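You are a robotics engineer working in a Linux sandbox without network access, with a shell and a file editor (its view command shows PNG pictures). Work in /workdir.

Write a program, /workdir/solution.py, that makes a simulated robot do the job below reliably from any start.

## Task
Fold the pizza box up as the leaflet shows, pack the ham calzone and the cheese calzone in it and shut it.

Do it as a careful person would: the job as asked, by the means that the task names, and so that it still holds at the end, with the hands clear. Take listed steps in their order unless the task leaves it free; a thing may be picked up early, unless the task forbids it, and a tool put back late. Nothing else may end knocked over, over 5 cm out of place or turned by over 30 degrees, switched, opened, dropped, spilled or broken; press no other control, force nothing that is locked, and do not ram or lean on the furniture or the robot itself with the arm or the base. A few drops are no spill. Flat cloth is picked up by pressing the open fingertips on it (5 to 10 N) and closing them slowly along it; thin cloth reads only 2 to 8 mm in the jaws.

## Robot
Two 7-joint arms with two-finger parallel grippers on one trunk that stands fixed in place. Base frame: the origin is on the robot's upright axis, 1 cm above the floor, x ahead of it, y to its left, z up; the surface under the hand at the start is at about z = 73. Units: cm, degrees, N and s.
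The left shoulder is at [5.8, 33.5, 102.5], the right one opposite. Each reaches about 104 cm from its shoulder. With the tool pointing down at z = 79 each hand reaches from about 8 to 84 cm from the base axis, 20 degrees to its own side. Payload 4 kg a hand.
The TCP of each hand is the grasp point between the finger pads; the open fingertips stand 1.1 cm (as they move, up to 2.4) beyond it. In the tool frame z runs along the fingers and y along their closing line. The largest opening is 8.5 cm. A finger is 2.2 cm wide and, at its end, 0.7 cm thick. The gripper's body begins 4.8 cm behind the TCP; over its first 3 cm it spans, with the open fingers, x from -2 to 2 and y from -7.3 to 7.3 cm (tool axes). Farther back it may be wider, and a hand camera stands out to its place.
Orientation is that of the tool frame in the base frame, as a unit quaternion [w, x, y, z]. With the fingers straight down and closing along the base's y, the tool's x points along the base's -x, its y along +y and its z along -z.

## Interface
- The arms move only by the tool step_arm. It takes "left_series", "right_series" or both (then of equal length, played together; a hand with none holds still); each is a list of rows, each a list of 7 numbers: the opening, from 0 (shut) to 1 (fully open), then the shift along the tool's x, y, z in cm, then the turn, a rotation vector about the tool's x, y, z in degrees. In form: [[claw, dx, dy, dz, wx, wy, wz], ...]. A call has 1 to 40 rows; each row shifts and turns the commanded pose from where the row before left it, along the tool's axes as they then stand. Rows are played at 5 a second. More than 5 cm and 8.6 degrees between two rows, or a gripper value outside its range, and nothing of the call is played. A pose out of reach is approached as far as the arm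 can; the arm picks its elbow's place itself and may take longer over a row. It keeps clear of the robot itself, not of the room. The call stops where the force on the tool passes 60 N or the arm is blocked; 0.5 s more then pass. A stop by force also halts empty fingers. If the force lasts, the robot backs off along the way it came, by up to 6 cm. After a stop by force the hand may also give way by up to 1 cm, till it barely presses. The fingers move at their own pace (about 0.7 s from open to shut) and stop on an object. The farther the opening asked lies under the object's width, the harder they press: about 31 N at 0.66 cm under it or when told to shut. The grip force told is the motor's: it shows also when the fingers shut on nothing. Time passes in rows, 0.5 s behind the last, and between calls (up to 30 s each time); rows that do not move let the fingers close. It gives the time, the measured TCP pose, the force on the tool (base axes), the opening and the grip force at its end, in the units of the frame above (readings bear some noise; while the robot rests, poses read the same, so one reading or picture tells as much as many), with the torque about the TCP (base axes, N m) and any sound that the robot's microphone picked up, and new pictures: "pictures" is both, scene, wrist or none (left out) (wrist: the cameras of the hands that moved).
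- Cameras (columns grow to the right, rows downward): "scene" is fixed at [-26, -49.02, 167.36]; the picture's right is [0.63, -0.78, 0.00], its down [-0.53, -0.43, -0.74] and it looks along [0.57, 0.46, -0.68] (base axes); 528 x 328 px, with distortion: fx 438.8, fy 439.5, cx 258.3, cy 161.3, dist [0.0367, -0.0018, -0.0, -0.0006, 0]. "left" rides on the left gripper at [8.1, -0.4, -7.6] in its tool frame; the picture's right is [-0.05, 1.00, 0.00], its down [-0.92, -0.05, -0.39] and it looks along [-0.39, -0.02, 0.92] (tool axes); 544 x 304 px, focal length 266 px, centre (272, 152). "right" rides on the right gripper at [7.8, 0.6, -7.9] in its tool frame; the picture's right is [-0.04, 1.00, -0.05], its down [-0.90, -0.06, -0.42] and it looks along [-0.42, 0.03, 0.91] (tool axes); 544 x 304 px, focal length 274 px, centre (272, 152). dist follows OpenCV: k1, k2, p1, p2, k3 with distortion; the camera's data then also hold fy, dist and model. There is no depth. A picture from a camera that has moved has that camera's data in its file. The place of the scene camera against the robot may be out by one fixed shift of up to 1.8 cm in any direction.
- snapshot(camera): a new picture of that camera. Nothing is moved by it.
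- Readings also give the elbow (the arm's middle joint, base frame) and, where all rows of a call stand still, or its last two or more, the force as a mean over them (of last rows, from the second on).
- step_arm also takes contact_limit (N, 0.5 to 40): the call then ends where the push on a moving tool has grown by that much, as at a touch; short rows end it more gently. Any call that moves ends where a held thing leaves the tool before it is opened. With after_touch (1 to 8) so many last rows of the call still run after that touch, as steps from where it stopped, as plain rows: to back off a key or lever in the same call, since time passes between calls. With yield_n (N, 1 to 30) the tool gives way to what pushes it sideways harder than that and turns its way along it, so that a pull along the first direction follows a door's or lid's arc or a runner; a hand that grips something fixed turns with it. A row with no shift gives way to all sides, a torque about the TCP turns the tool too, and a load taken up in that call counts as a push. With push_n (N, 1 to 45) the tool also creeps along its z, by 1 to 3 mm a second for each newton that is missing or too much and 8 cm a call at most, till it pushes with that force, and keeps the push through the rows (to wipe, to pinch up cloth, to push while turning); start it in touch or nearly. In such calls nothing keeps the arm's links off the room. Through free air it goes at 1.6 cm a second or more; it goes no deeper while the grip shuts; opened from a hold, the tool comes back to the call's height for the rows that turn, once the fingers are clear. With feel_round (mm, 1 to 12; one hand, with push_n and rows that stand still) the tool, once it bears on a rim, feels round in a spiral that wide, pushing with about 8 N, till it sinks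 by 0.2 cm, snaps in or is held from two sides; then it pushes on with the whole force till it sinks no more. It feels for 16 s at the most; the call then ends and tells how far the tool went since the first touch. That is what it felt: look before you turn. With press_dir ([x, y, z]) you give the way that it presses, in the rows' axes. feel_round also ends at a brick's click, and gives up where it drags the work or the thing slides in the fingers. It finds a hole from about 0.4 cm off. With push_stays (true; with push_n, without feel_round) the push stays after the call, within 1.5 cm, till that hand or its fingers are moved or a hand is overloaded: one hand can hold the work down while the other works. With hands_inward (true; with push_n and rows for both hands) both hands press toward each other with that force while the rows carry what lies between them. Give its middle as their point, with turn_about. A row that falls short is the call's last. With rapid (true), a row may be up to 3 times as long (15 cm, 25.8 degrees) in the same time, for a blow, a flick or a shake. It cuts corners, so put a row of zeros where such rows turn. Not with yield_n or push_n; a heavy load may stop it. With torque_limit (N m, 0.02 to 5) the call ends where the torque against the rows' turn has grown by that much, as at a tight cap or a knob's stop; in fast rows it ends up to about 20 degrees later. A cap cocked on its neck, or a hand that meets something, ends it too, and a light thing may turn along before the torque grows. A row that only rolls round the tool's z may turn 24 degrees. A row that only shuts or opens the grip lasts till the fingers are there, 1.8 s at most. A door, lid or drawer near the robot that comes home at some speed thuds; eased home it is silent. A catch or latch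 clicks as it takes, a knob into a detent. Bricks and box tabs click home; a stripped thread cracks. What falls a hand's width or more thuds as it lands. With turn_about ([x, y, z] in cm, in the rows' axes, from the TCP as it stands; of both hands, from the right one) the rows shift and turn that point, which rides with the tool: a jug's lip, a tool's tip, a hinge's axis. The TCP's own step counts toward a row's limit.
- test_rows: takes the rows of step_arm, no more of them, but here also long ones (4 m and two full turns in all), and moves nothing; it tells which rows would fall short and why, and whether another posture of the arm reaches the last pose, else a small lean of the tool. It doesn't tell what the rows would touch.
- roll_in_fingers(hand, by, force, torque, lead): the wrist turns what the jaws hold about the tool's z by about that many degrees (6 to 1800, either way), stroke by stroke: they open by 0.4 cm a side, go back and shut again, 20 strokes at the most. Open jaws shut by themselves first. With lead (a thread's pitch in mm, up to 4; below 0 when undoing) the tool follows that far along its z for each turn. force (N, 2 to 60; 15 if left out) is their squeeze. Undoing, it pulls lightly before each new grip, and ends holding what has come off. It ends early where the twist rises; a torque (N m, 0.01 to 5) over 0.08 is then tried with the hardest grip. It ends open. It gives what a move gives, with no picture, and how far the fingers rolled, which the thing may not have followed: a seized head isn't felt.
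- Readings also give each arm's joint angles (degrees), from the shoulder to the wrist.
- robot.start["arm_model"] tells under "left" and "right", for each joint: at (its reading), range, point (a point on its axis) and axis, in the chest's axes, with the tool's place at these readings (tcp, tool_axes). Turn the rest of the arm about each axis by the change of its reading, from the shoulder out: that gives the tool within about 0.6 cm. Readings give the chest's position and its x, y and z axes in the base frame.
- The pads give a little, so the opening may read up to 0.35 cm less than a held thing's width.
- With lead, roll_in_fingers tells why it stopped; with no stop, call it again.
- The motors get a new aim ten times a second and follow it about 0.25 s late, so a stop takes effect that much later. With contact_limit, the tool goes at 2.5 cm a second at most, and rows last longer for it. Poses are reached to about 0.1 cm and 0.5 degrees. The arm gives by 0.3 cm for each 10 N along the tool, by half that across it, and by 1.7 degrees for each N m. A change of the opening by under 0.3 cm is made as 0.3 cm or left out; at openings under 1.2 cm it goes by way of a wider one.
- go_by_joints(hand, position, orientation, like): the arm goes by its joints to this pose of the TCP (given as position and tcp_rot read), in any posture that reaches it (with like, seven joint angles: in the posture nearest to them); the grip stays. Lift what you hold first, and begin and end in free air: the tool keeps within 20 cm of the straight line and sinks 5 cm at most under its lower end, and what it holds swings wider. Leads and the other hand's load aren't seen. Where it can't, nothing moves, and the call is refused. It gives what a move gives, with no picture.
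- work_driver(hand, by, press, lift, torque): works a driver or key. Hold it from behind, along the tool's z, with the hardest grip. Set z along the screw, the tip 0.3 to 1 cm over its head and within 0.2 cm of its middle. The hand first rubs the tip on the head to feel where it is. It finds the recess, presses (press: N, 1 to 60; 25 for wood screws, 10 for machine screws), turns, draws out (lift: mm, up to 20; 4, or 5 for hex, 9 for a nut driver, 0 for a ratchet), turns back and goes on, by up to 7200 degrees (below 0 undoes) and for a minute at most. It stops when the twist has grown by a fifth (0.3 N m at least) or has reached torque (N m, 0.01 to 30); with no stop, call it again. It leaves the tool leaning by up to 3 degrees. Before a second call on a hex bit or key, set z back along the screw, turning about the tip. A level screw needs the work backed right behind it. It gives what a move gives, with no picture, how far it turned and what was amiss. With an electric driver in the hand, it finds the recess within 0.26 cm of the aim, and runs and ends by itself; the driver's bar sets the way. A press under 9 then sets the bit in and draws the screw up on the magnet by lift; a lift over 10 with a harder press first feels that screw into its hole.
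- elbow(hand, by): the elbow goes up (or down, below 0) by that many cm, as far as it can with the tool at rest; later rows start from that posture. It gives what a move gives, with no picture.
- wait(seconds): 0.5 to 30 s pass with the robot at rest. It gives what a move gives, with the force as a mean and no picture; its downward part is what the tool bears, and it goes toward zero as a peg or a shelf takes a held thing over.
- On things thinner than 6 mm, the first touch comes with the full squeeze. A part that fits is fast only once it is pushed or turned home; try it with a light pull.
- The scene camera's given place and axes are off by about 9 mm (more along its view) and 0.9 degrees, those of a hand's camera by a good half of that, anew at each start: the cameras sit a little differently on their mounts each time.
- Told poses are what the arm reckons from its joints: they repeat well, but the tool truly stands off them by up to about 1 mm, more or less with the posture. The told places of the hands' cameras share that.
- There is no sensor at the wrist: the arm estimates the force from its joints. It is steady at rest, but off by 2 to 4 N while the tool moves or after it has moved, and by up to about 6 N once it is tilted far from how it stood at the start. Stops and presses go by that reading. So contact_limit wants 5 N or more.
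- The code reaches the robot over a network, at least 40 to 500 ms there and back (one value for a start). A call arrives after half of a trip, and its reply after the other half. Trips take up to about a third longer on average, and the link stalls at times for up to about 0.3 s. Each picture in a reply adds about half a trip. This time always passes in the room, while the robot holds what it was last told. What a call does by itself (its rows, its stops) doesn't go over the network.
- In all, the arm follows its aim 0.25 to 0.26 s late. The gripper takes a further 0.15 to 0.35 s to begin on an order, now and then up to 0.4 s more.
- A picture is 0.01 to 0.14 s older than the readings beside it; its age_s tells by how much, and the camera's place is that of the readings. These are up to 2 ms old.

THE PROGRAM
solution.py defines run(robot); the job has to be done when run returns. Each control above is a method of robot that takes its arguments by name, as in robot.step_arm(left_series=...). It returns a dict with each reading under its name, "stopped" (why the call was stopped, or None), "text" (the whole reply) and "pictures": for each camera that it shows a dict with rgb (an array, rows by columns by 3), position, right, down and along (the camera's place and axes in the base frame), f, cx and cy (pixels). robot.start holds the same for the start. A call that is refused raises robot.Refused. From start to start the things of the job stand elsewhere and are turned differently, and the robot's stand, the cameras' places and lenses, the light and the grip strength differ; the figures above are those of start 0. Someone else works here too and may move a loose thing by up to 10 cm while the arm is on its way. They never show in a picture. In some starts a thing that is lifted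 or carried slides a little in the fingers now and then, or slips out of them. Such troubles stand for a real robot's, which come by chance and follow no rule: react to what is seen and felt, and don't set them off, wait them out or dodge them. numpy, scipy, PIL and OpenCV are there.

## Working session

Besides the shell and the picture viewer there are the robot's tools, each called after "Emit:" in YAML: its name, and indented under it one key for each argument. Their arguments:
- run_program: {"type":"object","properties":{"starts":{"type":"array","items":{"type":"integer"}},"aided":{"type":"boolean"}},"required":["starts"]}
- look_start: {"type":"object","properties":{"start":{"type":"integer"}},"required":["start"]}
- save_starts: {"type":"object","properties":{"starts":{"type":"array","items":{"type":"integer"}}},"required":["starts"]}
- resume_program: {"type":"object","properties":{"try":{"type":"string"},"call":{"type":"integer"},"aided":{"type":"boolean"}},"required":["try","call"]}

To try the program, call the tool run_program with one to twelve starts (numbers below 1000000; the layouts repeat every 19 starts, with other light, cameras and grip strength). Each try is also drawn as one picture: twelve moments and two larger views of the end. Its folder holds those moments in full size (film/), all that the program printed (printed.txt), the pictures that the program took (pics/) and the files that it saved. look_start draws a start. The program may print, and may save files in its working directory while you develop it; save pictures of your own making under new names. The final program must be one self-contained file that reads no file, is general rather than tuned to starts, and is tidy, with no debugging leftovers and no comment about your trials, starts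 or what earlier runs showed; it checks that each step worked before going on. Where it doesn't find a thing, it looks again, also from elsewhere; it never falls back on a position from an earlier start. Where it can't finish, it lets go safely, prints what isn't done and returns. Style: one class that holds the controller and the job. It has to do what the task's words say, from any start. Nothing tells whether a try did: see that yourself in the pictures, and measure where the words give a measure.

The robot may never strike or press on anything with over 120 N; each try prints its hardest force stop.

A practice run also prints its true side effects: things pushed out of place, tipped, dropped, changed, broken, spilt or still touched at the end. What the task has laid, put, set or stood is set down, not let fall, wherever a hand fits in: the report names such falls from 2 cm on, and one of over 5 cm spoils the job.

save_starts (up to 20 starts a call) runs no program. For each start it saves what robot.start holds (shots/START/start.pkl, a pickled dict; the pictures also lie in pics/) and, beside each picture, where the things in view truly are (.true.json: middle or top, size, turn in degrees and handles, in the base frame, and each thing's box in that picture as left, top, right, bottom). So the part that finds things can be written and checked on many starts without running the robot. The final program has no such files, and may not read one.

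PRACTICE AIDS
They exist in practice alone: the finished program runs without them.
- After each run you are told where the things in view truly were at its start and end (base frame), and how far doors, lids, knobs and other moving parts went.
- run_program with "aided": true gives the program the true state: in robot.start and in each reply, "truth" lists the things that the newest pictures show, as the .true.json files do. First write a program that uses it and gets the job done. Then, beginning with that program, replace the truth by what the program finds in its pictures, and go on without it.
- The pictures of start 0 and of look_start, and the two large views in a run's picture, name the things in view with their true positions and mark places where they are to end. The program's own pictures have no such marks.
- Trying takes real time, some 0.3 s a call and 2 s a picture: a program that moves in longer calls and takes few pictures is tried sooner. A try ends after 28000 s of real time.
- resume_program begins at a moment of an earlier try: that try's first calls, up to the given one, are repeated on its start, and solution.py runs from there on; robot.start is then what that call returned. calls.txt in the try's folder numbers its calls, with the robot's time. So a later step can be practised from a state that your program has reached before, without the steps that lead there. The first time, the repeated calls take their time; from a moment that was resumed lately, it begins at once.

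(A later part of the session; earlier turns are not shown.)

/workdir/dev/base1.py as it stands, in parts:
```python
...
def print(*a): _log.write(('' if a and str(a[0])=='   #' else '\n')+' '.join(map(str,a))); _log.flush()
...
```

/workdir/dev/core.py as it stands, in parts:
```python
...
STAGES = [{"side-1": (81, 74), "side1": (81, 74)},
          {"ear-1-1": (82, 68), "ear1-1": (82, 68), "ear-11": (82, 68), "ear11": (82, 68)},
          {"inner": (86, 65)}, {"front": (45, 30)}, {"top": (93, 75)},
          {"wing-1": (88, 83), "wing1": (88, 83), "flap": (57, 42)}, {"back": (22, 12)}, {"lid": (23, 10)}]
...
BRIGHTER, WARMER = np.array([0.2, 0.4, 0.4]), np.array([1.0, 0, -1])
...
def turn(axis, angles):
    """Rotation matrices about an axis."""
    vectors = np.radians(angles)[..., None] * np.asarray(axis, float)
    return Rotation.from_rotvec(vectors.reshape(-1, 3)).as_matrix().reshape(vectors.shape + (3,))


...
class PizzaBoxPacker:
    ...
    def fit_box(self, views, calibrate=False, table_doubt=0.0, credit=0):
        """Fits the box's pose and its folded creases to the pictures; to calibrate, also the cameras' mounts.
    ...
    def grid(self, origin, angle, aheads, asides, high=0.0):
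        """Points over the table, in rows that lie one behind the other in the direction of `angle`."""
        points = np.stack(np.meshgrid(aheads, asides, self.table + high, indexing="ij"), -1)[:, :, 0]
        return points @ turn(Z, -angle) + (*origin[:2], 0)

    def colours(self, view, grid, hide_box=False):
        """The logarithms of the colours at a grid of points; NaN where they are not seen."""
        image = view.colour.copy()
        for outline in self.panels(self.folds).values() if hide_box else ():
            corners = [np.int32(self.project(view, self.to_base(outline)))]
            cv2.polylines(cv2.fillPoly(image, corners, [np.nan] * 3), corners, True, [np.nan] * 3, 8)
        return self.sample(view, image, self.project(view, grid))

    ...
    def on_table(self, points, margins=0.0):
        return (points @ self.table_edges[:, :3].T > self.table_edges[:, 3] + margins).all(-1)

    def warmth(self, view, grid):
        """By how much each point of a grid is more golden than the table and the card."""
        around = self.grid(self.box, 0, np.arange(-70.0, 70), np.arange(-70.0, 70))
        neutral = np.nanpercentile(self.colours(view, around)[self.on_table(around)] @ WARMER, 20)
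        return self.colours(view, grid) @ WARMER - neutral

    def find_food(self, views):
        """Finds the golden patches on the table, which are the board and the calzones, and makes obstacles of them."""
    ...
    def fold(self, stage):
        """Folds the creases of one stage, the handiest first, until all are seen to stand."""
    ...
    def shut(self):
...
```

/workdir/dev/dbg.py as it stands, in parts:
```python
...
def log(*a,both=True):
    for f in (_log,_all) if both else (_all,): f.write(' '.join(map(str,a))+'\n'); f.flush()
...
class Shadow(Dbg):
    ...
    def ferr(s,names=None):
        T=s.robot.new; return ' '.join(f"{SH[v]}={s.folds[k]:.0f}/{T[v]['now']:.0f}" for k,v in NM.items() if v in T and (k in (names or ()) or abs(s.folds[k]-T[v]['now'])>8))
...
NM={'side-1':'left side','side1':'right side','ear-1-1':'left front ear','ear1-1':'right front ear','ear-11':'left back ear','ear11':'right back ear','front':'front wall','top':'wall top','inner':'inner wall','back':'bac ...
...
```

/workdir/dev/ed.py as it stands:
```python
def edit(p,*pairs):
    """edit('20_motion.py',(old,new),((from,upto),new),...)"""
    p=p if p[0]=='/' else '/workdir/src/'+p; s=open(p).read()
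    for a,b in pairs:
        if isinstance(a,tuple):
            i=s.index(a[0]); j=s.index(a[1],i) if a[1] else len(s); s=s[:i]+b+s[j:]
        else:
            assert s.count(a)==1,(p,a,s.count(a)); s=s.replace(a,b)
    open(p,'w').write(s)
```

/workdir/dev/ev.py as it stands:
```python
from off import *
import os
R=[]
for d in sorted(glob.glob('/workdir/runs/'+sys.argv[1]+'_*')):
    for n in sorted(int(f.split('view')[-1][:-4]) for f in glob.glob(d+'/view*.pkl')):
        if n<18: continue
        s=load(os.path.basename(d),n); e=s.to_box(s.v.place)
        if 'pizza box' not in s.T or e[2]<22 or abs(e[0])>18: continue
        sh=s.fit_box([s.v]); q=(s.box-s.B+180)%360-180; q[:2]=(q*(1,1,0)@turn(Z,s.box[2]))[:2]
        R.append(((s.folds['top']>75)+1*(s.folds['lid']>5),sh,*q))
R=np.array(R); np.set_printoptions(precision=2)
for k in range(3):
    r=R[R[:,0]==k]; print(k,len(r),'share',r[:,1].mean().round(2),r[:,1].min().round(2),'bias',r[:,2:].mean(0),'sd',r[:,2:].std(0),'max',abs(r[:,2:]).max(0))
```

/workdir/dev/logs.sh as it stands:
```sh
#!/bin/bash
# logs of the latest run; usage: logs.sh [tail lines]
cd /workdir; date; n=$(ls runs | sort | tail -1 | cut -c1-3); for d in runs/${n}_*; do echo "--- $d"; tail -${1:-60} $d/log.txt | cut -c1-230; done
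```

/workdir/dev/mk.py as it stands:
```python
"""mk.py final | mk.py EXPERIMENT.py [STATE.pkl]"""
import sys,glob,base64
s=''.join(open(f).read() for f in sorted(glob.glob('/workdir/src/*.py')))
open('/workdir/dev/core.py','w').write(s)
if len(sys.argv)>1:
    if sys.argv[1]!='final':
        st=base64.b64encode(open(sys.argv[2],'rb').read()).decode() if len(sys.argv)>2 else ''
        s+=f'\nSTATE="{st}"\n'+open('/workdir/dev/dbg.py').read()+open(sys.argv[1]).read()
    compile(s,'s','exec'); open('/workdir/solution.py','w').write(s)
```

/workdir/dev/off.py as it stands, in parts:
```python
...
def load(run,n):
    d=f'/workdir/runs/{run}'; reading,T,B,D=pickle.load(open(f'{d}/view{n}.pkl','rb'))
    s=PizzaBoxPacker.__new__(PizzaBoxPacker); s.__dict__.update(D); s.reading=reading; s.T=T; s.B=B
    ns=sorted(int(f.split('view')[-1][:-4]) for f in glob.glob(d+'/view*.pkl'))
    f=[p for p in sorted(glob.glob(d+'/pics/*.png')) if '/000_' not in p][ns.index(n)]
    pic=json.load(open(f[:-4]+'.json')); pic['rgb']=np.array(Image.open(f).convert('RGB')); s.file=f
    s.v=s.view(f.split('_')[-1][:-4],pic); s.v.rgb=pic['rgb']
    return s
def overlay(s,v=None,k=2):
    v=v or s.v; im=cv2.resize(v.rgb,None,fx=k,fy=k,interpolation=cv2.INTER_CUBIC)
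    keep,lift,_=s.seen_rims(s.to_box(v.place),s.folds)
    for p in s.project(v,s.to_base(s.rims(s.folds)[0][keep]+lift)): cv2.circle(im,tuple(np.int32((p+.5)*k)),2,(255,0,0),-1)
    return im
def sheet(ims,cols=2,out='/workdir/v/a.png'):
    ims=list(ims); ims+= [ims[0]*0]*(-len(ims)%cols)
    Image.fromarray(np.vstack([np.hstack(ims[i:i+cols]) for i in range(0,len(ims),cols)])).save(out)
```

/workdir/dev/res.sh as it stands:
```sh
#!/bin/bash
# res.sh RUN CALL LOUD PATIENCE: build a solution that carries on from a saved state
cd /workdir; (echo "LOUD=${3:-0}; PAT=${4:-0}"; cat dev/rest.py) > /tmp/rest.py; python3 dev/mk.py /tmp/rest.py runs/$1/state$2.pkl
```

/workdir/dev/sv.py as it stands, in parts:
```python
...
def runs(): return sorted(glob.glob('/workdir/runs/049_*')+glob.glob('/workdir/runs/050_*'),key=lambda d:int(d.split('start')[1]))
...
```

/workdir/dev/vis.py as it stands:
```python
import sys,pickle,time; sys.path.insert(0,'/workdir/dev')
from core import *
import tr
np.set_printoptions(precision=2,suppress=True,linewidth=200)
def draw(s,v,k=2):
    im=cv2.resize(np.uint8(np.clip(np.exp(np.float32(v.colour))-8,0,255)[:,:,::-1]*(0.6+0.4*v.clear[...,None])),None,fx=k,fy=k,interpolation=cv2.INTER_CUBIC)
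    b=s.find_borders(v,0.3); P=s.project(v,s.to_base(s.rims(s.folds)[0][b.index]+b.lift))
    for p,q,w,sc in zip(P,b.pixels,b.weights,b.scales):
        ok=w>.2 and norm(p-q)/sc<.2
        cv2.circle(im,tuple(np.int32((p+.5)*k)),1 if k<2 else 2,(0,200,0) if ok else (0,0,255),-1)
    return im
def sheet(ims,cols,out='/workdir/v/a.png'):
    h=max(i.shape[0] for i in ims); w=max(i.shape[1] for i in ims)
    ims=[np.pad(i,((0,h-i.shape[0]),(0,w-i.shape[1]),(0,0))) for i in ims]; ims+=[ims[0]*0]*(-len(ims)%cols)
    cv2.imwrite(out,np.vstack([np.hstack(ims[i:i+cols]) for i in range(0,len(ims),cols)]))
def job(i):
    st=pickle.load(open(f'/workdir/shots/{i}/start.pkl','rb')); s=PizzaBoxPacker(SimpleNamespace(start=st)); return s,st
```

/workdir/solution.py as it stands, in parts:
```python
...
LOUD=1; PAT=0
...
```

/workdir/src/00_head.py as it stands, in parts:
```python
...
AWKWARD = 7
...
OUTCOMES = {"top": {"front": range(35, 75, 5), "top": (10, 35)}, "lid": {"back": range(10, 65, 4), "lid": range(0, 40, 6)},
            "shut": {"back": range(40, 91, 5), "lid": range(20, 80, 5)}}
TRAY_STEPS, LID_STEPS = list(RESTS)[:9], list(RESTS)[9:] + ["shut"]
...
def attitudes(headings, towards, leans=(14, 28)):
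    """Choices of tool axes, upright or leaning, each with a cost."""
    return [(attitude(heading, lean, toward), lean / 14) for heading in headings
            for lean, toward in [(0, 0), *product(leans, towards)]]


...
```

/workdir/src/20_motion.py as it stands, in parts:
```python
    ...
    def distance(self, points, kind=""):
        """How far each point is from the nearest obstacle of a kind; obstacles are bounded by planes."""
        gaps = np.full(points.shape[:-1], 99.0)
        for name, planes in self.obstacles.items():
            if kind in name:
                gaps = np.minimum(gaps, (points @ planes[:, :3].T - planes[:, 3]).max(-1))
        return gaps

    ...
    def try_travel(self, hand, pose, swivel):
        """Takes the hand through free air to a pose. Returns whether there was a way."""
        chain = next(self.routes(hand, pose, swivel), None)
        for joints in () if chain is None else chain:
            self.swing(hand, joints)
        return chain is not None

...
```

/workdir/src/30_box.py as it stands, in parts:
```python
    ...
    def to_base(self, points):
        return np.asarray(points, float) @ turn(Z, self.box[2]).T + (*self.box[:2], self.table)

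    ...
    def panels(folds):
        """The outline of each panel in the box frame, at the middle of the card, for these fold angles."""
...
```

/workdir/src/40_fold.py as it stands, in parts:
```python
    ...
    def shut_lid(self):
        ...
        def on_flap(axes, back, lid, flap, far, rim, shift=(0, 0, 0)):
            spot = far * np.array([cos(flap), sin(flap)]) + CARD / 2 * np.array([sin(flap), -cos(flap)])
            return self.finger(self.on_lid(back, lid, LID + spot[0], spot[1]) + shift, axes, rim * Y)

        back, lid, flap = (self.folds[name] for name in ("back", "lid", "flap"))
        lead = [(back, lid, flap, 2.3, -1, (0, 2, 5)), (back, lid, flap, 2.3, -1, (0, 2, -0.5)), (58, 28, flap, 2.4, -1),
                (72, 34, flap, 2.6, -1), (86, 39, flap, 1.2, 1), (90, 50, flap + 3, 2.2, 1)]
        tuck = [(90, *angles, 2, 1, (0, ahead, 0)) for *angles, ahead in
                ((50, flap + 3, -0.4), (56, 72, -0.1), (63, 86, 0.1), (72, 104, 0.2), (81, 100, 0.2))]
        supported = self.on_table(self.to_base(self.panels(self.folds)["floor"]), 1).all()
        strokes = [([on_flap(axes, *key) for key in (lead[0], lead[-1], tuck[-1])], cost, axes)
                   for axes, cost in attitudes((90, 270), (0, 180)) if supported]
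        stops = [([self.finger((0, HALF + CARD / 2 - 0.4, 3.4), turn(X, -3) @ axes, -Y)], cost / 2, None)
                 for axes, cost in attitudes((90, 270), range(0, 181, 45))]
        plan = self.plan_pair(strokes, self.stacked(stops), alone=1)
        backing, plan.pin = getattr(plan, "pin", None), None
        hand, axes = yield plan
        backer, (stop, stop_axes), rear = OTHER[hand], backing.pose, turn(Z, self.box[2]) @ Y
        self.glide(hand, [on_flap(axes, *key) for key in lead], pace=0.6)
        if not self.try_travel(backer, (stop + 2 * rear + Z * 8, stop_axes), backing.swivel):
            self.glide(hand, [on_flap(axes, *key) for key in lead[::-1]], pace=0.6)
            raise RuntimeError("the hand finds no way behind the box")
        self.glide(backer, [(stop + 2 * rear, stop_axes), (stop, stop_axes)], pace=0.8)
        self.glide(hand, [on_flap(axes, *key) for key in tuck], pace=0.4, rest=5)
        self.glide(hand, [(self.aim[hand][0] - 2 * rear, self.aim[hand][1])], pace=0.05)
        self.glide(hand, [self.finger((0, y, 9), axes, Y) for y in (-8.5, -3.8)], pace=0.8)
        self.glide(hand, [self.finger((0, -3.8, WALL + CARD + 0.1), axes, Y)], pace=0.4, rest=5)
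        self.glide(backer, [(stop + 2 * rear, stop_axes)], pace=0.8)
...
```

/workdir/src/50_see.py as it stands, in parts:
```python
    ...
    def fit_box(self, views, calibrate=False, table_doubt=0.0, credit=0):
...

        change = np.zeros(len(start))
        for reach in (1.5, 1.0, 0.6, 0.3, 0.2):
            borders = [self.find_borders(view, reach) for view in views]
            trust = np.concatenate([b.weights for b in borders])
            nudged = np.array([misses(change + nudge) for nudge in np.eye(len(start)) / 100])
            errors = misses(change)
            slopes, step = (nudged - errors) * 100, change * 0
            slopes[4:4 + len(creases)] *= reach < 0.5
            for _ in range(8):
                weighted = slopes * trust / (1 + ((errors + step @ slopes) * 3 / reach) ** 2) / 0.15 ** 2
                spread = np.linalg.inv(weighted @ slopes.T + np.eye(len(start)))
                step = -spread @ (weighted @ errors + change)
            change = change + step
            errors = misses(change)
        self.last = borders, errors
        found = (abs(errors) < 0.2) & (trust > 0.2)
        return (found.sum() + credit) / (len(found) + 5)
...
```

Emit:
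resume_program:
  try: "054_start8"
  call: 412
  aided: true

```text
start 8: the program ran to its end; ended at 918 s after 15 calls; force stops 0; side effects: none; picture: runs/055_start8/film.png
truly, at the start (base frame, cm): pizza box middle [40.5, 12.3, 74.8], turned -89.0 degrees; ham calzone middle [53.9, -9.2, 77.0], turned 110.0 degrees; pizza box inside top [40.7, 12.3, 75.0], turned -89.0 degrees; cheese calzone middle [43.9, -10.2, 77.0], turned -165.0 degrees; baking board middle [49.1, -10.7, 75.2], turned -89.0 degrees; pizza box left back ear middle [50.2, 22.2, 74.8], turned to 0.0 degrees (shut 90.0, open 0.0); pizza box back wall middle [50.4, 12.4, 74.8], turned to -0.0 degrees (shut 90.0, open 0.0); pizza box left lid wing middle [59.8, 21.4, 74.8], turned to 0.0 degrees (shut 90.0, open 0.0); pizza box left side middle [40.4, 22.1, 74.8], turned to 0.0 degrees (shut 90.0, open 0.0); pizza box lid middle [59.7, 12.6, 74.8], turned to -0.0 degrees (shut 90.0, open 0.0); pizza box right back ear middle [50.4, 2.7, 74.8], turned to 0.0 degrees (shut 90.0, open 0.0); pizza box right lid wing middle [60.1, 3.7, 74.8], turned to 0.0 degrees (shut 90.0, open 0.0); pizza box lid flap middle [68.5, 12.7, 74.8], turned to 0.0 degrees (shut 90.0, open 0.0); pizza box right side middle [40.7, 2.5, 74.8], turned to 0.0 degrees (shut 90.0, open 0.0); pizza box left front ear middle [30.4, 22.0, 74.8], turned to -0.0 degrees (shut 90.0, open 0.0); pizza box front wall middle [30.7, 12.2, 74.8], turned to -0.0 degrees (shut 90.0, open 0.0)
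truly, at the end (base frame, cm): pizza box middle [41.4, 11.8, 74.8], turned -68.0 degrees; ham calzone middle [42.4, 9.5, 76.2], turned 21.0 degrees; pizza box inside top [41.5, 11.9, 75.0], turned -68.0 degrees; cheese calzone middle [40.7, 14.9, 76.2], turned -158.0 degrees; pizza box lid flap middle [58.6, 18.9, 90.9], turned to 51.6 degrees (shut 90.0, open 0.0); pizza box lid middle [55.4, 17.6, 83.3], turned to 20.1 degrees (shut 90.0, open 0.0); pizza box left lid wing middle [51.5, 23.8, 84.5], turned to 87.6 degrees (shut 90.0, open 0.0); pizza box right lid wing middle [57.0, 10.4, 84.5], turned to 90.1 degrees (shut 90.0, open 0.0); pizza box back wall middle [50.1, 15.4, 76.1], turned to 36.0 degrees (shut 90.0, open 0.0); pizza box left back ear middle [46.4, 19.6, 77.0], turned to 84.4 degrees (shut 90.0, open 0.0); pizza box right back ear middle [50.3, 9.8, 77.0], turned to 84.4 degrees (shut 90.0, open 0.0); pizza box left side middle [38.5, 18.9, 77.0], turned to 89.4 degrees (shut 90.0, open 0.0); pizza box right side middle [44.3, 4.7, 77.0], turned to 89.4 degrees (shut 90.0, open 0.0); pizza box wall top middle [34.6, 9.1, 79.1], turned to 90.7 degrees (shut 90.0, open 0.0); baking board middle [49.1, -10.7, 75.2], turned -89.0 degrees; pizza box inner wall middle [34.9, 9.2, 77.0], turned to 88.3 degrees (shut 90.0, open 0.0)
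truly, parts that move: pizza box left back ear turns from 90 (shut) to 0 (open) degrees: 0 at the start, -43.5 to 155.4 on the way, 84.4 at the end; pizza box back wall turns from 90 (shut) to 0 (open) degrees: -0 at the start, -0.9 to 90.6 on the way, 36 at the end; pizza box left lid wing turns from 90 (shut) to 0 (open) degrees: 0 at the start, 0 to 158.6 on the way, 87.6 at the end; pizza box left side turns from 90 (shut) to 0 (open) degrees: 0 at the start, 0 to 150.7 on the way, 89.4 at the end; pizza box lid turns from 90 (shut) to 0 (open) degrees: -0 at the start, -10.2 to 50.8 on the way, 20.1 at the end; pizza box right back ear turns from 90 (shut) to 0 (open) degrees: 0 at the start, -24.7 to 148.3 on the way, 84.4 at the end; pizza box right lid wing turns from 90 (shut) to 0 (open) degrees: 0 at the start, 0 to 162.7 on the way, 90.1 at the end; pizza box lid flap turns from 90 (shut) to 0 (open) degrees: 0 at the start, 0 to 97 on the way, 51.6 at the end
```

```bash
cd /workdir; dev/logs.sh 70 | grep -v snap | cut -c1-150
```

```text
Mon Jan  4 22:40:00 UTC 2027
--- runs/055_start8
414 go_b t=880.2 r[ 0.9  3.5 28.6] F[ 0  2 -2] gaps 13.9/13.9/14.0 15.9/15.9/16.1 #  
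  inspect 415 0.73 err[-0.  -0.6  0.2] RBE=77/86
!! 415 the work is out of reach < perform perform take_places
416 go_b t=882.3 r[ 0.9  3.5 28.5] F[ 0  1 -2] gaps 13.9/13.9/14.3 15.9/15.9/16.2 #  
  inspect 417 0.77 err[-0.1  0.   0.1] RBE=77/86
418 go_b t=886.1 r[ 0.9  3.2 28.6] F[ 0  1 -2] gaps 14.3/14.0/14.0 16.1/16.1/16.1 #  
  inspect 419 0.77 err[-0.1 -0.   0. ] RBE=77/86
419 shut_lid  l c1.7 lean 0 
420 go_b t=889.3 r[24.1  3.8 31.7] F[-2  1 -1] gaps 14.0/14.0/30.6 16.0/16.0/33.1 # RFE=90 
421 go_b t=891.2 l[ 0.  18.  23.4] F[-1  0  1] gaps 30.6/17.0/17.0 33.2/18.3/18.3 #  
  track 422 0.99 moved[-0.4  0.  -0.1] err[-0.3 -0.4 -0.2]
423 step t=900.3 l[-0.1  2.3 18.5] F[2 0 0]  # LBE=88 RBE=88 BW=73 LID=38 FL=56 
424 step t=904.4 l[-0.  -6.6 13.2] F[0 0 2]  # LFE=90 BW=91 LID=49 
425 step t=913.4 l[ 0.  13.7 19. ] F[-1 -1  1]  # LBE=85 RBE=85 BW=42 LID=26 FL=62 
426 step t=917.6 l[ 0.  18.  23.4] F[-1  0  0]  # BW=36 LID=20 FL=52 
!! 426 the hand finds no way behind the box < perform perform shut_lid
```

```bash
cd /workdir/dev; python3 - <<'E'
from ed import edit
edit('50_see.py',("            slopes[4:4 + len(creases)] *= reach < 0.5\n","            slopes[[4 + i for i, name in enumerate(creases) if \"ear\" in name]] *= reach < 0.5\n"))
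edit('00_head.py',('"back": range(40, 91, 5), "lid": range(20, 80, 5)','"back": range(35, 91, 5), "lid": range(20, 80, 5)'))
edit('40_fold.py',('''        supported = self.on_table(self.to_base(self.panels(self.folds)["floor"]), 1).all()
        strokes = [([on_flap(axes, *key) for key in (lead[0], lead[-1], tuck[-1])], cost, axes)
                   for axes, cost in attitudes((90, 270), (0, 180)) if supported]
''','''        at_edge = not self.on_table(self.to_base(self.panels(self.folds)["floor"]), 2.5).all()
        strokes = [([on_flap(axes, *key) for key in (lead[0], lead[-1], tuck[-1])], cost + AWKWARD * at_edge, axes)
                   for axes, cost in attitudes((90, 270), (0, 180))]
'''),('''        if not self.try_travel(backer''','''        self.folds = self.folds | {"back": 90, "lid": 50}
        if not self.try_travel(backer'''))
E
./res.sh 054_start12 402 1; python3 ev.py 054
```

```text
0 18 share 0.91 0.81 bias [-0.04  0.04 -0.11] sd [0.13 0.07 0.32] max [0.23 0.2  0.73]
1 18 share 0.81 0.59 bias [-0.02  0.05 -0.14] sd [0.1  0.11 0.25] max [0.24 0.26 0.78]
2 10 share 0.85 0.78 bias [-0.08  0.09 -0.02] sd [0.1  0.07 0.06] max [0.24 0.23 0.12]
```

Emit:
resume_program:
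  try: "054_start12"
  call: 402
  aided: true

```text
start 12: the program ran to its end; ended at 1072 s after 29 calls; force stops 1, the hardest at 60 N; side effects: pizza box right dust is still touched; picture: runs/056_start12/film.png
truly, at the start (base frame, cm): pizza box middle [54.7, 13.1, 75.1], turned -98.0 degrees; ham calzone middle [65.6, -7.0, 77.2], turned 45.0 degrees; pizza box inside top [54.9, 13.1, 75.2], turned -98.0 degrees; cheese calzone middle [74.1, -13.3, 77.2], turned -152.0 degrees; pizza box left front ear middle [46.1, 24.2, 75.1], turned to -0.0 degrees (shut 90.0, open 0.0); pizza box left side middle [56.1, 22.8, 75.1], turned to 0.0 degrees (shut 90.0, open 0.0); pizza box front wall middle [45.0, 14.5, 75.1], turned to -0.0 degrees (shut 90.0, open 0.0); pizza box wall top middle [42.5, 14.8, 75.1], turned to -0.0 degrees (shut 90.0, open 0.0); pizza box inner wall middle [40.1, 15.1, 75.1], turned to -0.0 degrees (shut 90.0, open 0.0); pizza box left back ear middle [65.7, 21.5, 75.1], turned to 0.0 degrees (shut 90.0, open 0.0); pizza box right front ear middle [43.5, 4.8, 75.1], turned to -0.0 degrees (shut 90.0, open 0.0); pizza box back wall middle [64.5, 11.8, 75.1], turned to -0.0 degrees (shut 90.0, open 0.0); baking board middle [71.0, -10.7, 75.4], turned -113.0 degrees; pizza box right side middle [53.4, 3.4, 75.1], turned to 0.0 degrees (shut 90.0, open 0.0); pizza box right back ear middle [63.1, 2.1, 75.1], turned to 0.0 degrees (shut 90.0, open 0.0); pizza box left lid wing middle [75.2, 19.2, 75.1], turned to 0.0 degrees (shut 90.0, open 0.0)
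truly, at the end (base frame, cm): pizza box middle [50.2, 1.4, 75.1], turned -28.0 degrees; ham calzone middle [47.6, 2.4, 76.5], turned -115.0 degrees; pizza box inside top [50.3, 1.5, 75.2], turned -28.0 degrees; cheese calzone middle [52.7, 0.0, 76.5], turned 63.0 degrees; pizza box lid middle [56.9, 14.3, 81.8], turned to 66.8 degrees (shut 90.0, open 0.0); pizza box right lid wing middle [62.7, 9.7, 82.7], turned to 87.3 degrees (shut 90.0, open 0.0); pizza box left lid wing middle [49.9, 16.4, 82.7], turned to 88.8 degrees (shut 90.0, open 0.0); pizza box back wall middle [54.7, 10.1, 75.1], turned to 1.5 degrees (shut 90.0, open 0.0); pizza box left back ear middle [49.0, 10.5, 77.2], turned to 84.0 degrees (shut 90.0, open 0.0); pizza box lid flap middle [57.7, 15.8, 89.9], turned to 57.4 degrees (shut 90.0, open 0.0); pizza box right back ear middle [58.3, 5.7, 77.2], turned to 83.4 degrees (shut 90.0, open 0.0); pizza box left side middle [43.4, 4.9, 77.2], turned to 89.8 degrees (shut 90.0, open 0.0); pizza box right side middle [57.0, -2.2, 77.2], turned to 89.7 degrees (shut 90.0, open 0.0); baking board middle [71.0, -10.8, 75.4], turned -113.0 degrees; pizza box wall top middle [46.8, -5.2, 79.4], turned to 93.2 degrees (shut 90.0, open 0.0); pizza box front wall middle [46.6, -5.5, 77.2], turned to 89.3 degrees (shut 90.0, open 0.0)
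truly, parts that move: pizza box left front ear turns from 90 (shut) to 0 (open) degrees: -0 at the start, -27.9 to 152 on the way, 89.5 at the end; pizza box left side turns from 90 (shut) to 0 (open) degrees: 0 at the start, 0 to 146.7 on the way, 89.8 at the end; pizza box front wall turns from 90 (shut) to 0 (open) degrees: -0 at the start, -0 to 90.7 on the way, 89.3 at the end; pizza box wall top turns from 90 (shut) to 0 (open) degrees: -0 at the start, -0.5 to 95.1 on the way, 93.2 at the end; pizza box inner wall turns from 90 (shut) to 0 (open) degrees: -0 at the start, -1.1 to 154.3 on the way, 85.9 at the end; pizza box left back ear turns from 90 (shut) to 0 (open) degrees: 0 at the start, -27.9 to 153.7 on the way, 84 at the end; pizza box right front ear turns from 90 (shut) to 0 (open) degrees: -0 at the start, -28.4 to 153.4 on the way, 89.5 at the end; pizza box back wall turns from 90 (shut) to 0 (open) degrees: -0 at the start, -0.6 to 90.6 on the way, 1.5 at the end
```

```bash
cd /workdir; dev/logs.sh 70 | grep -v snap | cut -c1-150
```

```text
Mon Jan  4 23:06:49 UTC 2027
--- runs/056_start12
404 go_b t=1002.0 r[-11.9  21.7  34.3] F[ 1 -2  1] gaps 11.2/8.5/8.5 16.8/15.2/15.2 #  
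405 go_b t=1004.6 r[-23.1  10.3  29.2] F[ 1 -1  0] gaps 8.5/8.5/13.6 15.2/14.7/14.7 #  
406 slide_box [ 50.3   1.9 -27.7] r c0.4 lean 0 
407 go_b t=1014.5 l[ 25.4 -16.1  31.6] F[-2  1  0] gaps 13.6/13.6/43.1 15.2/15.2/46.6 # LFE=90 
408 go_b t=1017.9 r[ 7.8 -0.   8.2] F[ 1 -2  0] gaps 43.1/13.3/13.3 46.7/20.3/20.3 # FW=89 
410 step t=1020.8 r[ 7.7 -1.   8.2] F[ 1 -2  0] w2.47 g0  #  
411 step t=1023.1 r[ 7.8 -0.   1.2] F[ 1 -2  0] w2.47 g0  #  
412 step t=1025.1 r[ 7.8 -0.   1.2] F[ 1 -2  0] w0.29 g35  # piz[ 52.6   6.7  75.1 153.    0. ] ham[55.1  5.3 76.5 64.   0. ] che[  50.1    8.    76.5
413 step t=1034.1 r[-5.  -2.1  1.2] F[ 1 -1  0] w0.29 g35  # piz[51.5  1.5 75.1 29.   0. ] ham[ 49.1   0.   76.5 -59.    0. ] che[ 54.    2.9  76.5 12
414 step t=1038.4 r[-7.8  4.8  1.2] F[ 1 -2  1] w0.29 g34  # piz[ 50.2   1.4  75.1 -28.    0. ] ham[  47.6    2.5   76.5 -115.     0. ] che[52.7  0.1 
415 step t=1040.2 r[7.9 0.1 1.2] F[-1  1  1] w2.47 g0  #  
416 step t=1041.8 r[7.8 0.2 8.1] F[-1  2  0] w2.47 g0  #  
417 step t=1043.8 r[7.8 0.2 8.1] F[0 2 0]  #  
418 go_b t=1047.5 r[15.5 -4.1 21.6] F[-1  1  0] gaps 28.1/28.1/36.4 31.0/31.0/38.8 #  
419 go_b t=1050.1 l[-3.9  8.5 28.1] F[1 0 0] gaps 36.5/12.4/12.4 38.9/16.5/16.5 #  
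  inspect 420 0.80 err[-0.  -0.4  0.5] LID=33/22 RW=79/88
420 raise_panel wing1  r c3.4 lean 28 26
421 go_b t=1056.2 l[-2.2 18.9 20.8] F[ 1 -1 -1] gaps 12.2/12.1/21.9 16.2/16.2/31.5 #  
422 go_b t=1058.0 l[-2.1 18.9  8.8] F[ 1 -1  0] gaps 21.8/21.8/24.7 31.3/31.3/34.2 #  
  track 423 0.80 moved[-0.1 -0.4  0.5] err[ 0.1 -0.8  0.4]
424 step t=1060.8 l[-2.1 19.3  1.6] F[2 0 0]  #  
425 step t=1062.9 l[-2.2 19.3  0.5] F[-11  -1  37]  #  
426 step t=1064.7 l[-2.2 19.3  0.5] F[ 0 -2 36]  #  
427 go_b t=1067.7 r[12.7 20.8  8.3] F[0 1 0] gaps 28.1/9.7/9.7 37.3/22.6/22.6 #  
  track 429 0.76 moved[ 0.  -0.   0.4] err[ 0.1 -0.8  0.8]
430 step t=1071.0 r[12.6 20.9  4.3] F[-1  2  2]  # LBE=84 RBE=84 BW=1 LID=67 {'stopped': 'stopped in row 3 (right hand): the force on the tool passed 
!! 430 stopped in row 3 (right hand): the force on the tool passed its limit at 60 N (the readings are from after the < perform perform raise_panel gl
```

```bash
cd /workdir/dev; cat > rest.py <<'E'

def main(robot):
    s=Shadow(robot); s.robot.loud=LOUD; s.patience=PAT
    done=[i for i,st in enumerate(STAGES) if all(s.folds[k]>=v[1] for k,v in st.items())]
    for st in STAGES[max(done,default=-1)+1:]: s.fold(st)
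    s.shut(); log('DONE',s.robot.n,s.reading['t'],s.ferr(NM))
E
grep -n "at_edge" ../src/40_fold.py | head -2; ./res.sh 054_start8 412 1
```

```text
213:        at_edge = not self.on_table(self.to_base(self.panels(self.folds)["floor"]), 2.5).all()
214:        strokes = [([on_flap(axes, *key) for key in (lead[0], lead[-1], tuck[-1])], cost + AWKWARD * at_edge, axes)
```

Emit:
resume_program:
  try: "054_start8"
  call: 412
  aided: true

```text
start 8: the program ran to its end; ended at 973 s after 37 calls; force stops 0; side effects: none; picture: runs/057_start8/film.png
truly, at the start (base frame, cm): pizza box middle [40.5, 12.3, 74.8], turned -89.0 degrees; ham calzone middle [53.9, -9.2, 77.0], turned 110.0 degrees; pizza box inside top [40.7, 12.3, 75.0], turned -89.0 degrees; cheese calzone middle [43.9, -10.2, 77.0], turned -165.0 degrees; baking board middle [49.1, -10.7, 75.2], turned -89.0 degrees; pizza box left back ear middle [50.2, 22.2, 74.8], turned to 0.0 degrees (shut 90.0, open 0.0); pizza box back wall middle [50.4, 12.4, 74.8], turned to -0.0 degrees (shut 90.0, open 0.0); pizza box left lid wing middle [59.8, 21.4, 74.8], turned to 0.0 degrees (shut 90.0, open 0.0); pizza box left side middle [40.4, 22.1, 74.8], turned to 0.0 degrees (shut 90.0, open 0.0); pizza box lid middle [59.7, 12.6, 74.8], turned to -0.0 degrees (shut 90.0, open 0.0); pizza box right back ear middle [50.4, 2.7, 74.8], turned to 0.0 degrees (shut 90.0, open 0.0); pizza box right lid wing middle [60.1, 3.7, 74.8], turned to 0.0 degrees (shut 90.0, open 0.0); pizza box lid flap middle [68.5, 12.7, 74.8], turned to 0.0 degrees (shut 90.0, open 0.0); pizza box right side middle [40.7, 2.5, 74.8], turned to 0.0 degrees (shut 90.0, open 0.0); pizza box left front ear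 middle [30.4, 22.0, 74.8], turned to -0.0 degrees (shut 90.0, open 0.0); pizza box front wall middle [30.7, 12.2, 74.8], turned to -0.0 degrees (shut 90.0, open 0.0)
truly, at the end (base frame, cm): pizza box middle [51.5, 0.1, 74.8], turned 0.0 degrees; ham calzone middle [54.1, 0.2, 76.2], turned 89.0 degrees; pizza box inside top [51.5, 0.3, 75.0], turned 0.0 degrees; cheese calzone middle [48.4, 0.7, 76.2], turned -89.0 degrees; pizza box right back ear middle [56.7, 7.5, 77.0], turned to 89.3 degrees (shut 90.0, open 0.0); pizza box back wall middle [51.4, 7.9, 77.0], turned to 87.0 degrees (shut 90.0, open 0.0); pizza box right lid wing middle [58.7, 0.6, 77.6], turned to 90.0 degrees (shut 90.0, open 0.0); pizza box right side middle [59.2, 0.2, 77.0], turned to 89.6 degrees (shut 90.0, open 0.0); pizza box wall top middle [51.5, -7.2, 79.1], turned to 90.6 degrees (shut 90.0, open 0.0); pizza box lid middle [51.5, 0.9, 79.2], turned to 92.3 degrees (shut 90.0, open 0.0); pizza box left back ear middle [46.2, 7.5, 77.0], turned to 89.3 degrees (shut 90.0, open 0.0); pizza box lid flap middle [51.5, -6.4, 77.6], turned to 87.0 degrees (shut 90.0, open 0.0); pizza box inner wall middle [51.5, -6.8, 77.0], turned to 88.4 degrees (shut 90.0, open 0.0); pizza box front wall middle [51.5, -7.5, 77.0], turned to 89.3 degrees (shut 90.0, open 0.0); pizza box left lid wing middle [44.2, 0.5, 77.6], turned to 87.5 degrees (shut 90.0, open 0.0); pizza box left side middle [43.8, 0.1, 77.0], turned to 89.4 degrees (shut 90.0, open 0.0)
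truly, parts that move: pizza box left back ear turns from 90 (shut) to 0 (open) degrees: 0 at the start, 0 to 90 on the way, 89.3 at the end; pizza box back wall turns from 90 (shut) to 0 (open) degrees: -0 at the start, -0 to 90.6 on the way, 87 at the end; pizza box left lid wing turns from 90 (shut) to 0 (open) degrees: 0 at the start, 0 to 87.6 on the way, 87.5 at the end; pizza box left side turns from 90 (shut) to 0 (open) degrees: 0 at the start, 0 to 89.4 on the way, 89.4 at the end; pizza box lid turns from 90 (shut) to 0 (open) degrees: -0 at the start, -0 to 92.3 on the way, 92.3 at the end; pizza box right back ear turns from 90 (shut) to 0 (open) degrees: 0 at the start, 0 to 90 on the way, 89.3 at the end; pizza box right lid wing turns from 90 (shut) to 0 (open) degrees: 0 at the start, 0 to 90.1 on the way, 90 at the end; pizza box lid flap turns from 90 (shut) to 0 (open) degrees: 0 at the start, 0 to 100.1 on the way, 87 at the end
```

```bash
cd /workdir; dev/logs.sh 70 | grep -v "snap\|go_b" | cut -c1-170
```

```text
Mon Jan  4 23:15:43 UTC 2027
--- runs/057_start8
417 slide_box [51.4 -0.9  2.1] l c0.2 lean 0 
  track 420 0.81 moved[-0.5 -0.1  0.1] err[-0.2 -0.7  0.1]
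421 step t=891.9 l[7.9 0.5 8.3] F[1 1 1] w2.48 g0  #  
422 step t=893.7 l[ 7.8 -0.   1.2] F[2 0 0] w2.48 g0  #  
423 step t=895.3 l[ 7.8 -0.   1.2] F[2 0 0] w0.28 g25  #  
424 step t=901.1 l[18.2 12.4  1.2] F[-1 -2  1] w0.32 g25  # piz[51.4  0.1 74.8  0.   0. ] ham[54.   0.2 76.2 90.   0. ] che[ 48.3   0.7  76.2 -89.    0. ] 
425 step t=902.6 l[7.8 0.  1.2] F[ 0 -1  1] w2.48 g0  #  
426 step t=903.8 l[7.7 0.1 8. ] F[ 0 -1  1] w2.48 g0  #  
427 step t=905.2 l[7.7 0.1 8. ] F[ 0 -1  1]  #  
  inspect 430 0.77 err[ 0.   0.2 -0.2] RBE=77/86
  inspect 432 0.77 err[ 0.   0.2 -0.1] RBE=77/86
432 shut_lid  r c2.2 lean 14 
436 step t=931.6 r[ 0.6  2.1 18.4] F[ 2  2 -1]  # LBE=88 RBE=88 BW=73 LID=38 FL=57 
437 step t=935.7 r[ 0.6 -6.5 13.2] F[1 0 0]  # LBE=90 BW=91 LID=50 
439 step t=944.7 l[-0.6  8.8  3.2] F[0 5 2]  #  
440 step t=951.3 r[ 0.6 -7.7  4.8] F[ 1 -2 -1]  # LID=79 FL=100 
441 step t=959.9 r[ 0.6 -9.5  4.8] F[ 1  2 -2]  # FL=96 
442 step t=962.9 r[ 0.6 -4.9  9.2] F[ 2  0 -1]  #  
443 step t=966.7 r[ 0.7 -5.   4.9] F[0 0 0]  # LID=88 FL=92 
444 step t=967.8 l[-0.6 10.6  3.2] F[ 0 -1  0]  # BW=87 LID=92 FL=87 
445 step t=968.8 r[ 0.7 -5.   8. ] F[ 0  0 -2]  #  
446 step t=969.8 l[-0.6 10.5  8. ] F[0 0 0]  #  
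  inspect 449 0.90 err[0.  1.2 0. ] BW=102/87 LID=80/92
DONE 449 973.4 LS=92/89 RS=92/90 LBE=92/89 RBE=91/89 FW=92/89 WT=90/91 IW=90/88 BW=102/87 LID=80/92 LW=90/88 RW=90/90 FL=90/87
```

```bash
cd /workdir/dev; python3 - <<'E'
from off import *
s=load('057_start8',449); a=overlay(s)[:,200:900]; print(s.fit_box([s.v]),s.box-s.B,s.folds['back'],s.folds['lid']); sheet([a,cv2.resize(s.v.rgb,None,fx=2,fy=2)[:,200:900]])
E
```

```text
0.3151862464183381 [-0.4  1.7  0.2] 90.35689943391286 90.95932049681379
```

View /workdir/v/a.png

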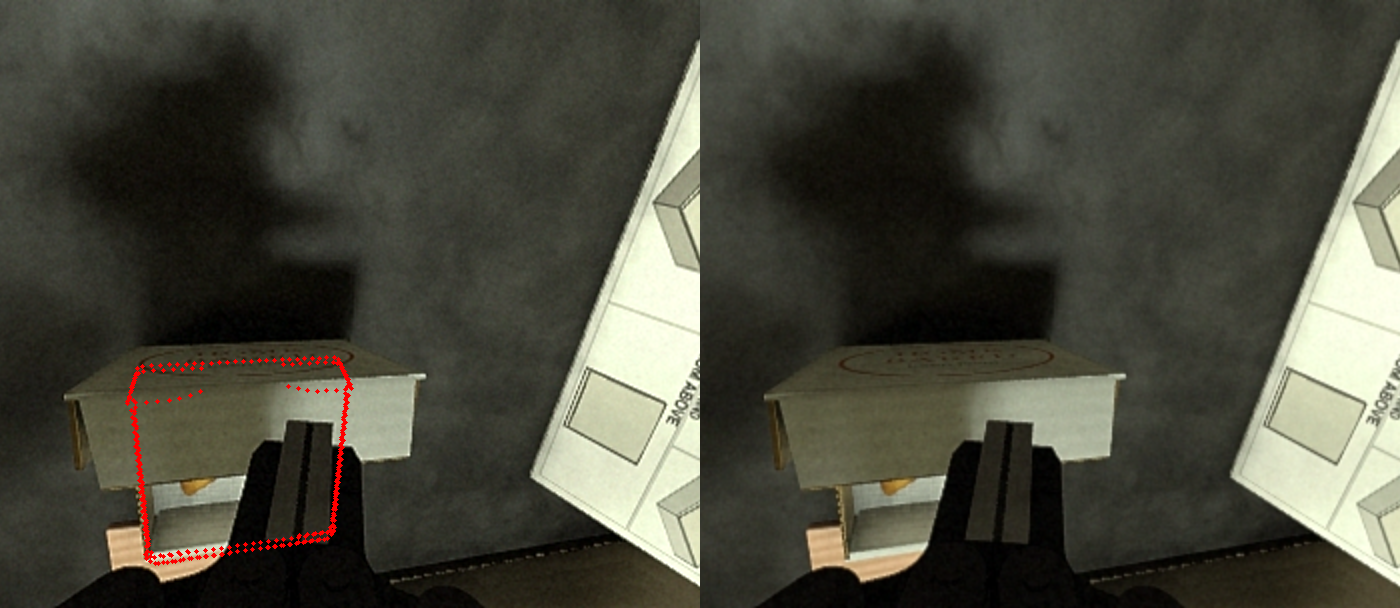

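```bash
cd /workdir/dev; ls ../runs/057_start8/pics/*.png ../runs/057_start8/view* | xargs -n1 basename | tr '\n' ' '; python3 - <<'E'
from ed import edit
edit('/workdir/dev/off.py',("    f=[p for p in sorted(glob.glob(d+'/pics/*.png')) if '/000_' not in p][ns.index(n)]","    F=sorted(glob.glob(d+'/pics/*.png'),key=lambda p:int(p.split('/')[-1].split('_')[0])); F=F[:-1] if 'scene' in F[-1] else F; f=F[ns.index(n)-len(ns)]"))
from off import *
s=load('057_start8',449); a=overlay(s)[:,200:900]; print(s.file,s.fit_box([s.v]),s.box-s.B,s.folds['back'],s.folds['lid']); sheet([a,cv2.resize(s.v.rgb,None,fx=2,fy=2)[:,200:900]])
E
```

```text
462_right.png 465_right.png 467_right.png 470_left.png 480_right.png 482_right.png 485_right.png 500_right.png view415.pkl view417.pkl view420.pkl view430.pkl view432.pkl view435.pkl view449.pkl /workdir/runs/057_start8/pics/500_right.png 0.8614232209737828 [ 0.   0.3 -0. ] 89.75743887023594 92.15663852702549
```

View /workdir/v/a.png

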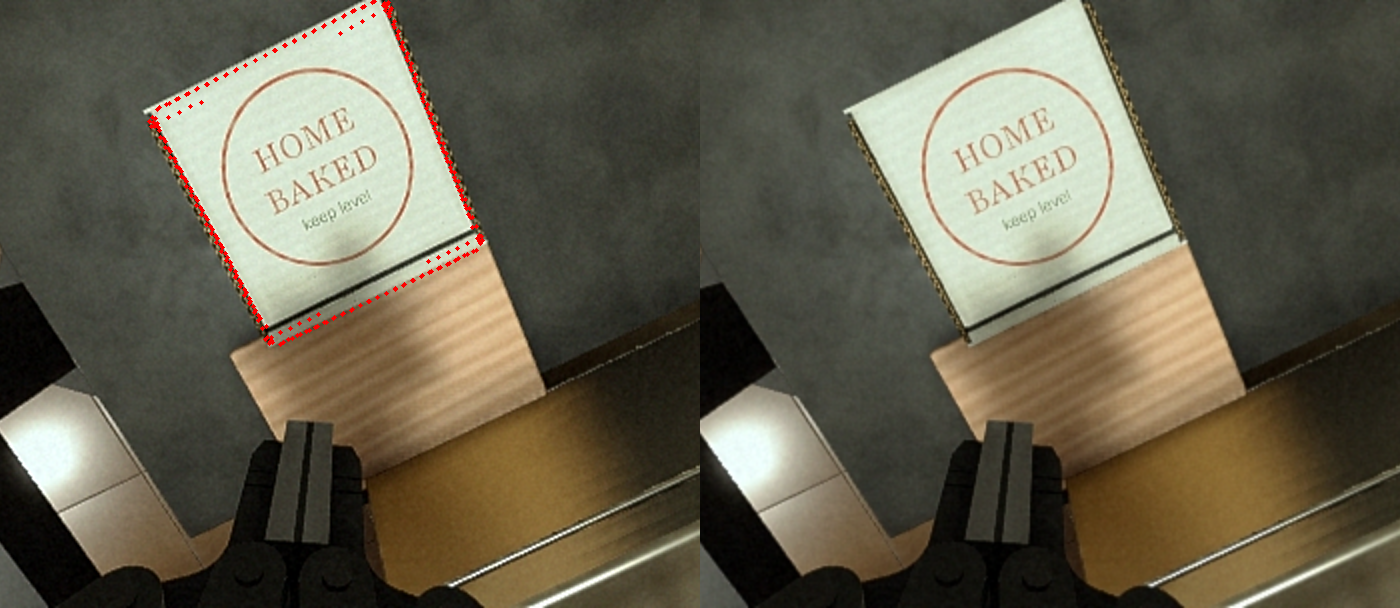

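```bash
cd /workdir/dev; python3 - <<'E'
from off import *
for n in (415,417,420,430,449):
    s=load('057_start8',n); print(n,s.T.get('baking board',{}).get('centre'),s.T.get('baking board',{}).get('size'),s.patches,list(s.obstacles))
ims=[];V=[]
for n in (415,417):
    s=load('057_start8',n); V.append(s.v); ims.append(s.v.rgb.copy())
    g=s.grid((49.1,-10.7),0,np.arange(-8,8.1,2),np.arange(-6,6.1,3),1); print(np.round(s.warmth(s.v,g).T*100))
s.find_food(V); print(s.patches,{k:v[:4,3] for k,v in s.obstacles.items() if 'food' in k}, s.table_edges)
sheet(ims)
E
```

```text
415 [49.1, -10.7, 75.2] [13.9, 20.4, 1.0] [array([ 54.3, -10.4,  75.7]), array([ 42.5, -14.8,  75.7])] ['wall', 'stove', 'pots', 'leaflet']
417 [49.1, -10.7, 75.2] [13.9, 20.4, 1.0] [array([ 54.3, -10.4,  75.7]), array([ 42.5, -14.8,  75.7])] ['wall', 'stove', 'pots', 'leaflet']
420 [49.1, -10.7, 75.2] [13.9, 20.4, 1.0] [] ['wall', 'stove', 'pots', 'leaflet']
430 None None [] ['wall', 'stove', 'pots', 'leaflet']
449 None None [] ['wall', 'stove', 'pots', 'leaflet']
[[37. 40. 48. 56. 58. 67. 65. 59. 47.]
 [32. 33. 37. 44. 57. 49. 37. 38. 31.]
 [27. 26. 26. 29. 38. 34. 27. 27. 26.]
 [32. 29. 26. 26. 25. 21. 17. 17. 22.]
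 [30. 27. 25. 20. 15. 13. 14. 17. 21.]]
[[28. 26. 28. 29. 31. 34. 33. 33. 34.]
 [24. 24. 25. 27. 29. 30. 30. 32. 29.]
 [21. 21. 20. 21. 24. 28. 29. 31. 30.]
 [26. 24. 23. 22. 21. 20. 22. 25. 31.]
 [24. 25. 23. 21. 20. 21. 22. 26. 30.]]
[] {} [[ -0.   -1.   -0.  -49.2]
 [ -0.    1.   -0.  -19.8]
 [  1.   -0.   -0.   30. ]]
```

View /workdir/v/a.png

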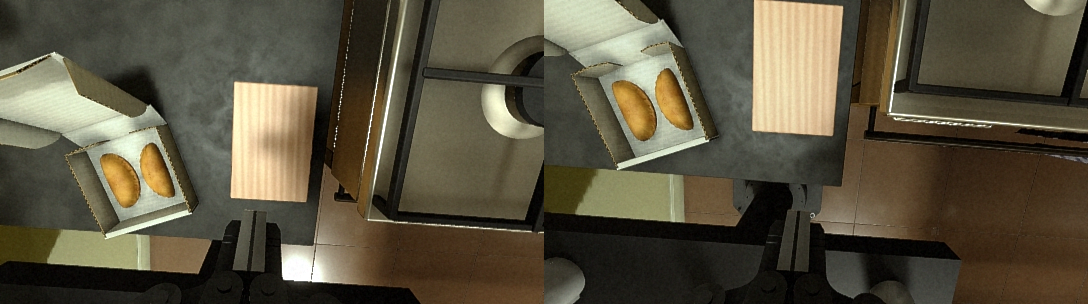

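```bash
cd /workdir/dev; cat sv.py; cat > col.py <<'E'
from sv import *
import off
np.set_printoptions(precision=2,suppress=True,linewidth=200)
M=np.array([[1,0,-1],[1,-1,0],BRIGHTER]).T
def stats(tag,s,v,T):
    around=s.grid(s.box,0,np.arange(-70.,70),np.arange(-70.,70)); C=s.colours(v,around,True)@M
    on=s.on_table(around,1.5); leaf=s.distance(around,'leaflet')<-2
    b=T['baking board']; loc=(around-b['centre'])@turn(Z,b['yaw']); onb=(abs(loc[...,:2])<np.array(b['size'][:2])/2-1.5).all(-1); nb=(abs(loc[...,:2])<np.array(b['size'][:2])/2+2).all(-1)
    if np.isfinite(C[onb,0]).sum()<40: return
    t=C[on&~leaf&~nb]; ref=np.nanmedian(t,0); C=C-ref
    f=lambda m,p:np.nanpercentile(C[m],p,0)
    print(tag,'board5',f(onb,5),'table97',f(on&(s.distance(around,'leaflet')>2)&~nb,97),'leaf90',f(on&leaf&(C[...,2]>.6),90))
for d in runs():
    i,s,V,T,B=load(d); stats(i,s,V[3],T)
for n in (415,417): s=off.load('057_start8',n); stats(n,s,s.v,s.T)
E
python3 -W ignore col.py
```

```text
from vis import *
import glob,os
def runs(): return sorted(glob.glob('/workdir/runs/049_*')+glob.glob('/workdir/runs/050_*'),key=lambda d:int(d.split('start')[1]))
def load(d):
    i=int(d.split('start')[1]); s,st=job(i); V,T,B=pickle.load(open(d+'/views.pkl','rb'))
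    for v in V: v.rgb=np.float32(v.rgb); v.colour=np.log(cv2.GaussianBlur(v.rgb,(0,0),.8)+8)
    if os.path.exists(d+'/cal.pkl'): s.box,s.table,s.mounts=pickle.load(open(d+'/cal.pkl','rb'))
    if os.path.exists(d+'/room.pkl'): s.__dict__.update(pickle.load(open(d+'/room.pkl','rb')))
    return i,s,V,T,B
if __name__=='__main__':
  for d in runs():
    i,s,V,T,B=load(d); S=pickle.load(open(glob.glob(d+'/state*.pkl')[0],'rb')); s.box,s.table,s.mounts=S['box'],S['table'],S['mounts']
    z=np.mean([T[k]['pivot'][2] for k in T if 'pivot' in T[k]]+[T['pizza box']['centre'][2]])-.15
    r=s.fit_box(V[:2]+V[3:7],True,1.0); print(i,np.array(r),s.box-B,'dz %.2f'%(s.table-z),T['pizza box']['foot_top_z'][0],'%.2f'%s.table,s.mounts['left'],s.mounts['right'])
    pickle.dump((s.box,s.table,s.mounts),open(d+'/cal.pkl','wb'))
0 board5 [0.28 0.13 0.07] table97 [0.06 0.03 0.3 ] leaf90 [-0.    0.    1.09]
1 board5 [0.39 0.13 0.25] table97 [0.04 0.01 0.25] leaf90 [0.04 0.05 1.2 ]
2 board5 [0.47 0.24 0.16] table97 [0.04 0.03 0.19] leaf90 [-0.01  0.01  1.26]
3 board5 [0.57 0.13 0.22] table97 [0.14 0.09 0.16] leaf90 [ 0.01 -0.03  1.19]
4 board5 [0.45 0.13 0.35] table97 [0.05 0.03 0.18] leaf90 [-0.01 -0.05  1.13]
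5 board5 [0.45 0.24 0.31] table97 [0.04 0.02 0.18] leaf90 [0.02 0.05 1.21]
7 board5 [ 0.37  0.2  -0.77] table97 [0.14 0.07 0.28] leaf90 [ 0.   -0.02  1.4 ]
9 board5 [0.38 0.1  0.19] table97 [0.03 0.02 0.21] leaf90 [-0.01 -0.04  0.96]
10 board5 [0.34 0.19 0.37] table97 [0.09 0.06 0.27] leaf90 [ 0.04 -0.01  1.06]
11 board5 [ 0.5   0.21 -0.02] table97 [0.19 0.08 0.27] leaf90 [-0.03  0.    1.17]
12 board5 [0.48 0.11 0.45] table97 [0.07 0.05 0.27] leaf90 [ 0.01 -0.03  1.41]
13 board5 [0.33 0.1  0.15] table97 [0.05 0.02 0.23] leaf90 [-0.04 -0.05  1.03]
14 board5 [0.32 0.15 0.28] table97 [0.17 0.04 0.16] leaf90 [-0.02 -0.03  1.24]
15 board5 [0.37 0.19 0.33] table97 [0.06 0.03 0.33] leaf90 [0.   0.01 1.15]
415 board5 [0.15 0.08 0.24] table97 [0.13 0.05 0.27] leaf90 [nan nan nan]
417 board5 [0.18 0.09 0.85] table97 [0.12 0.04 0.25] leaf90 [nan nan nan]
```

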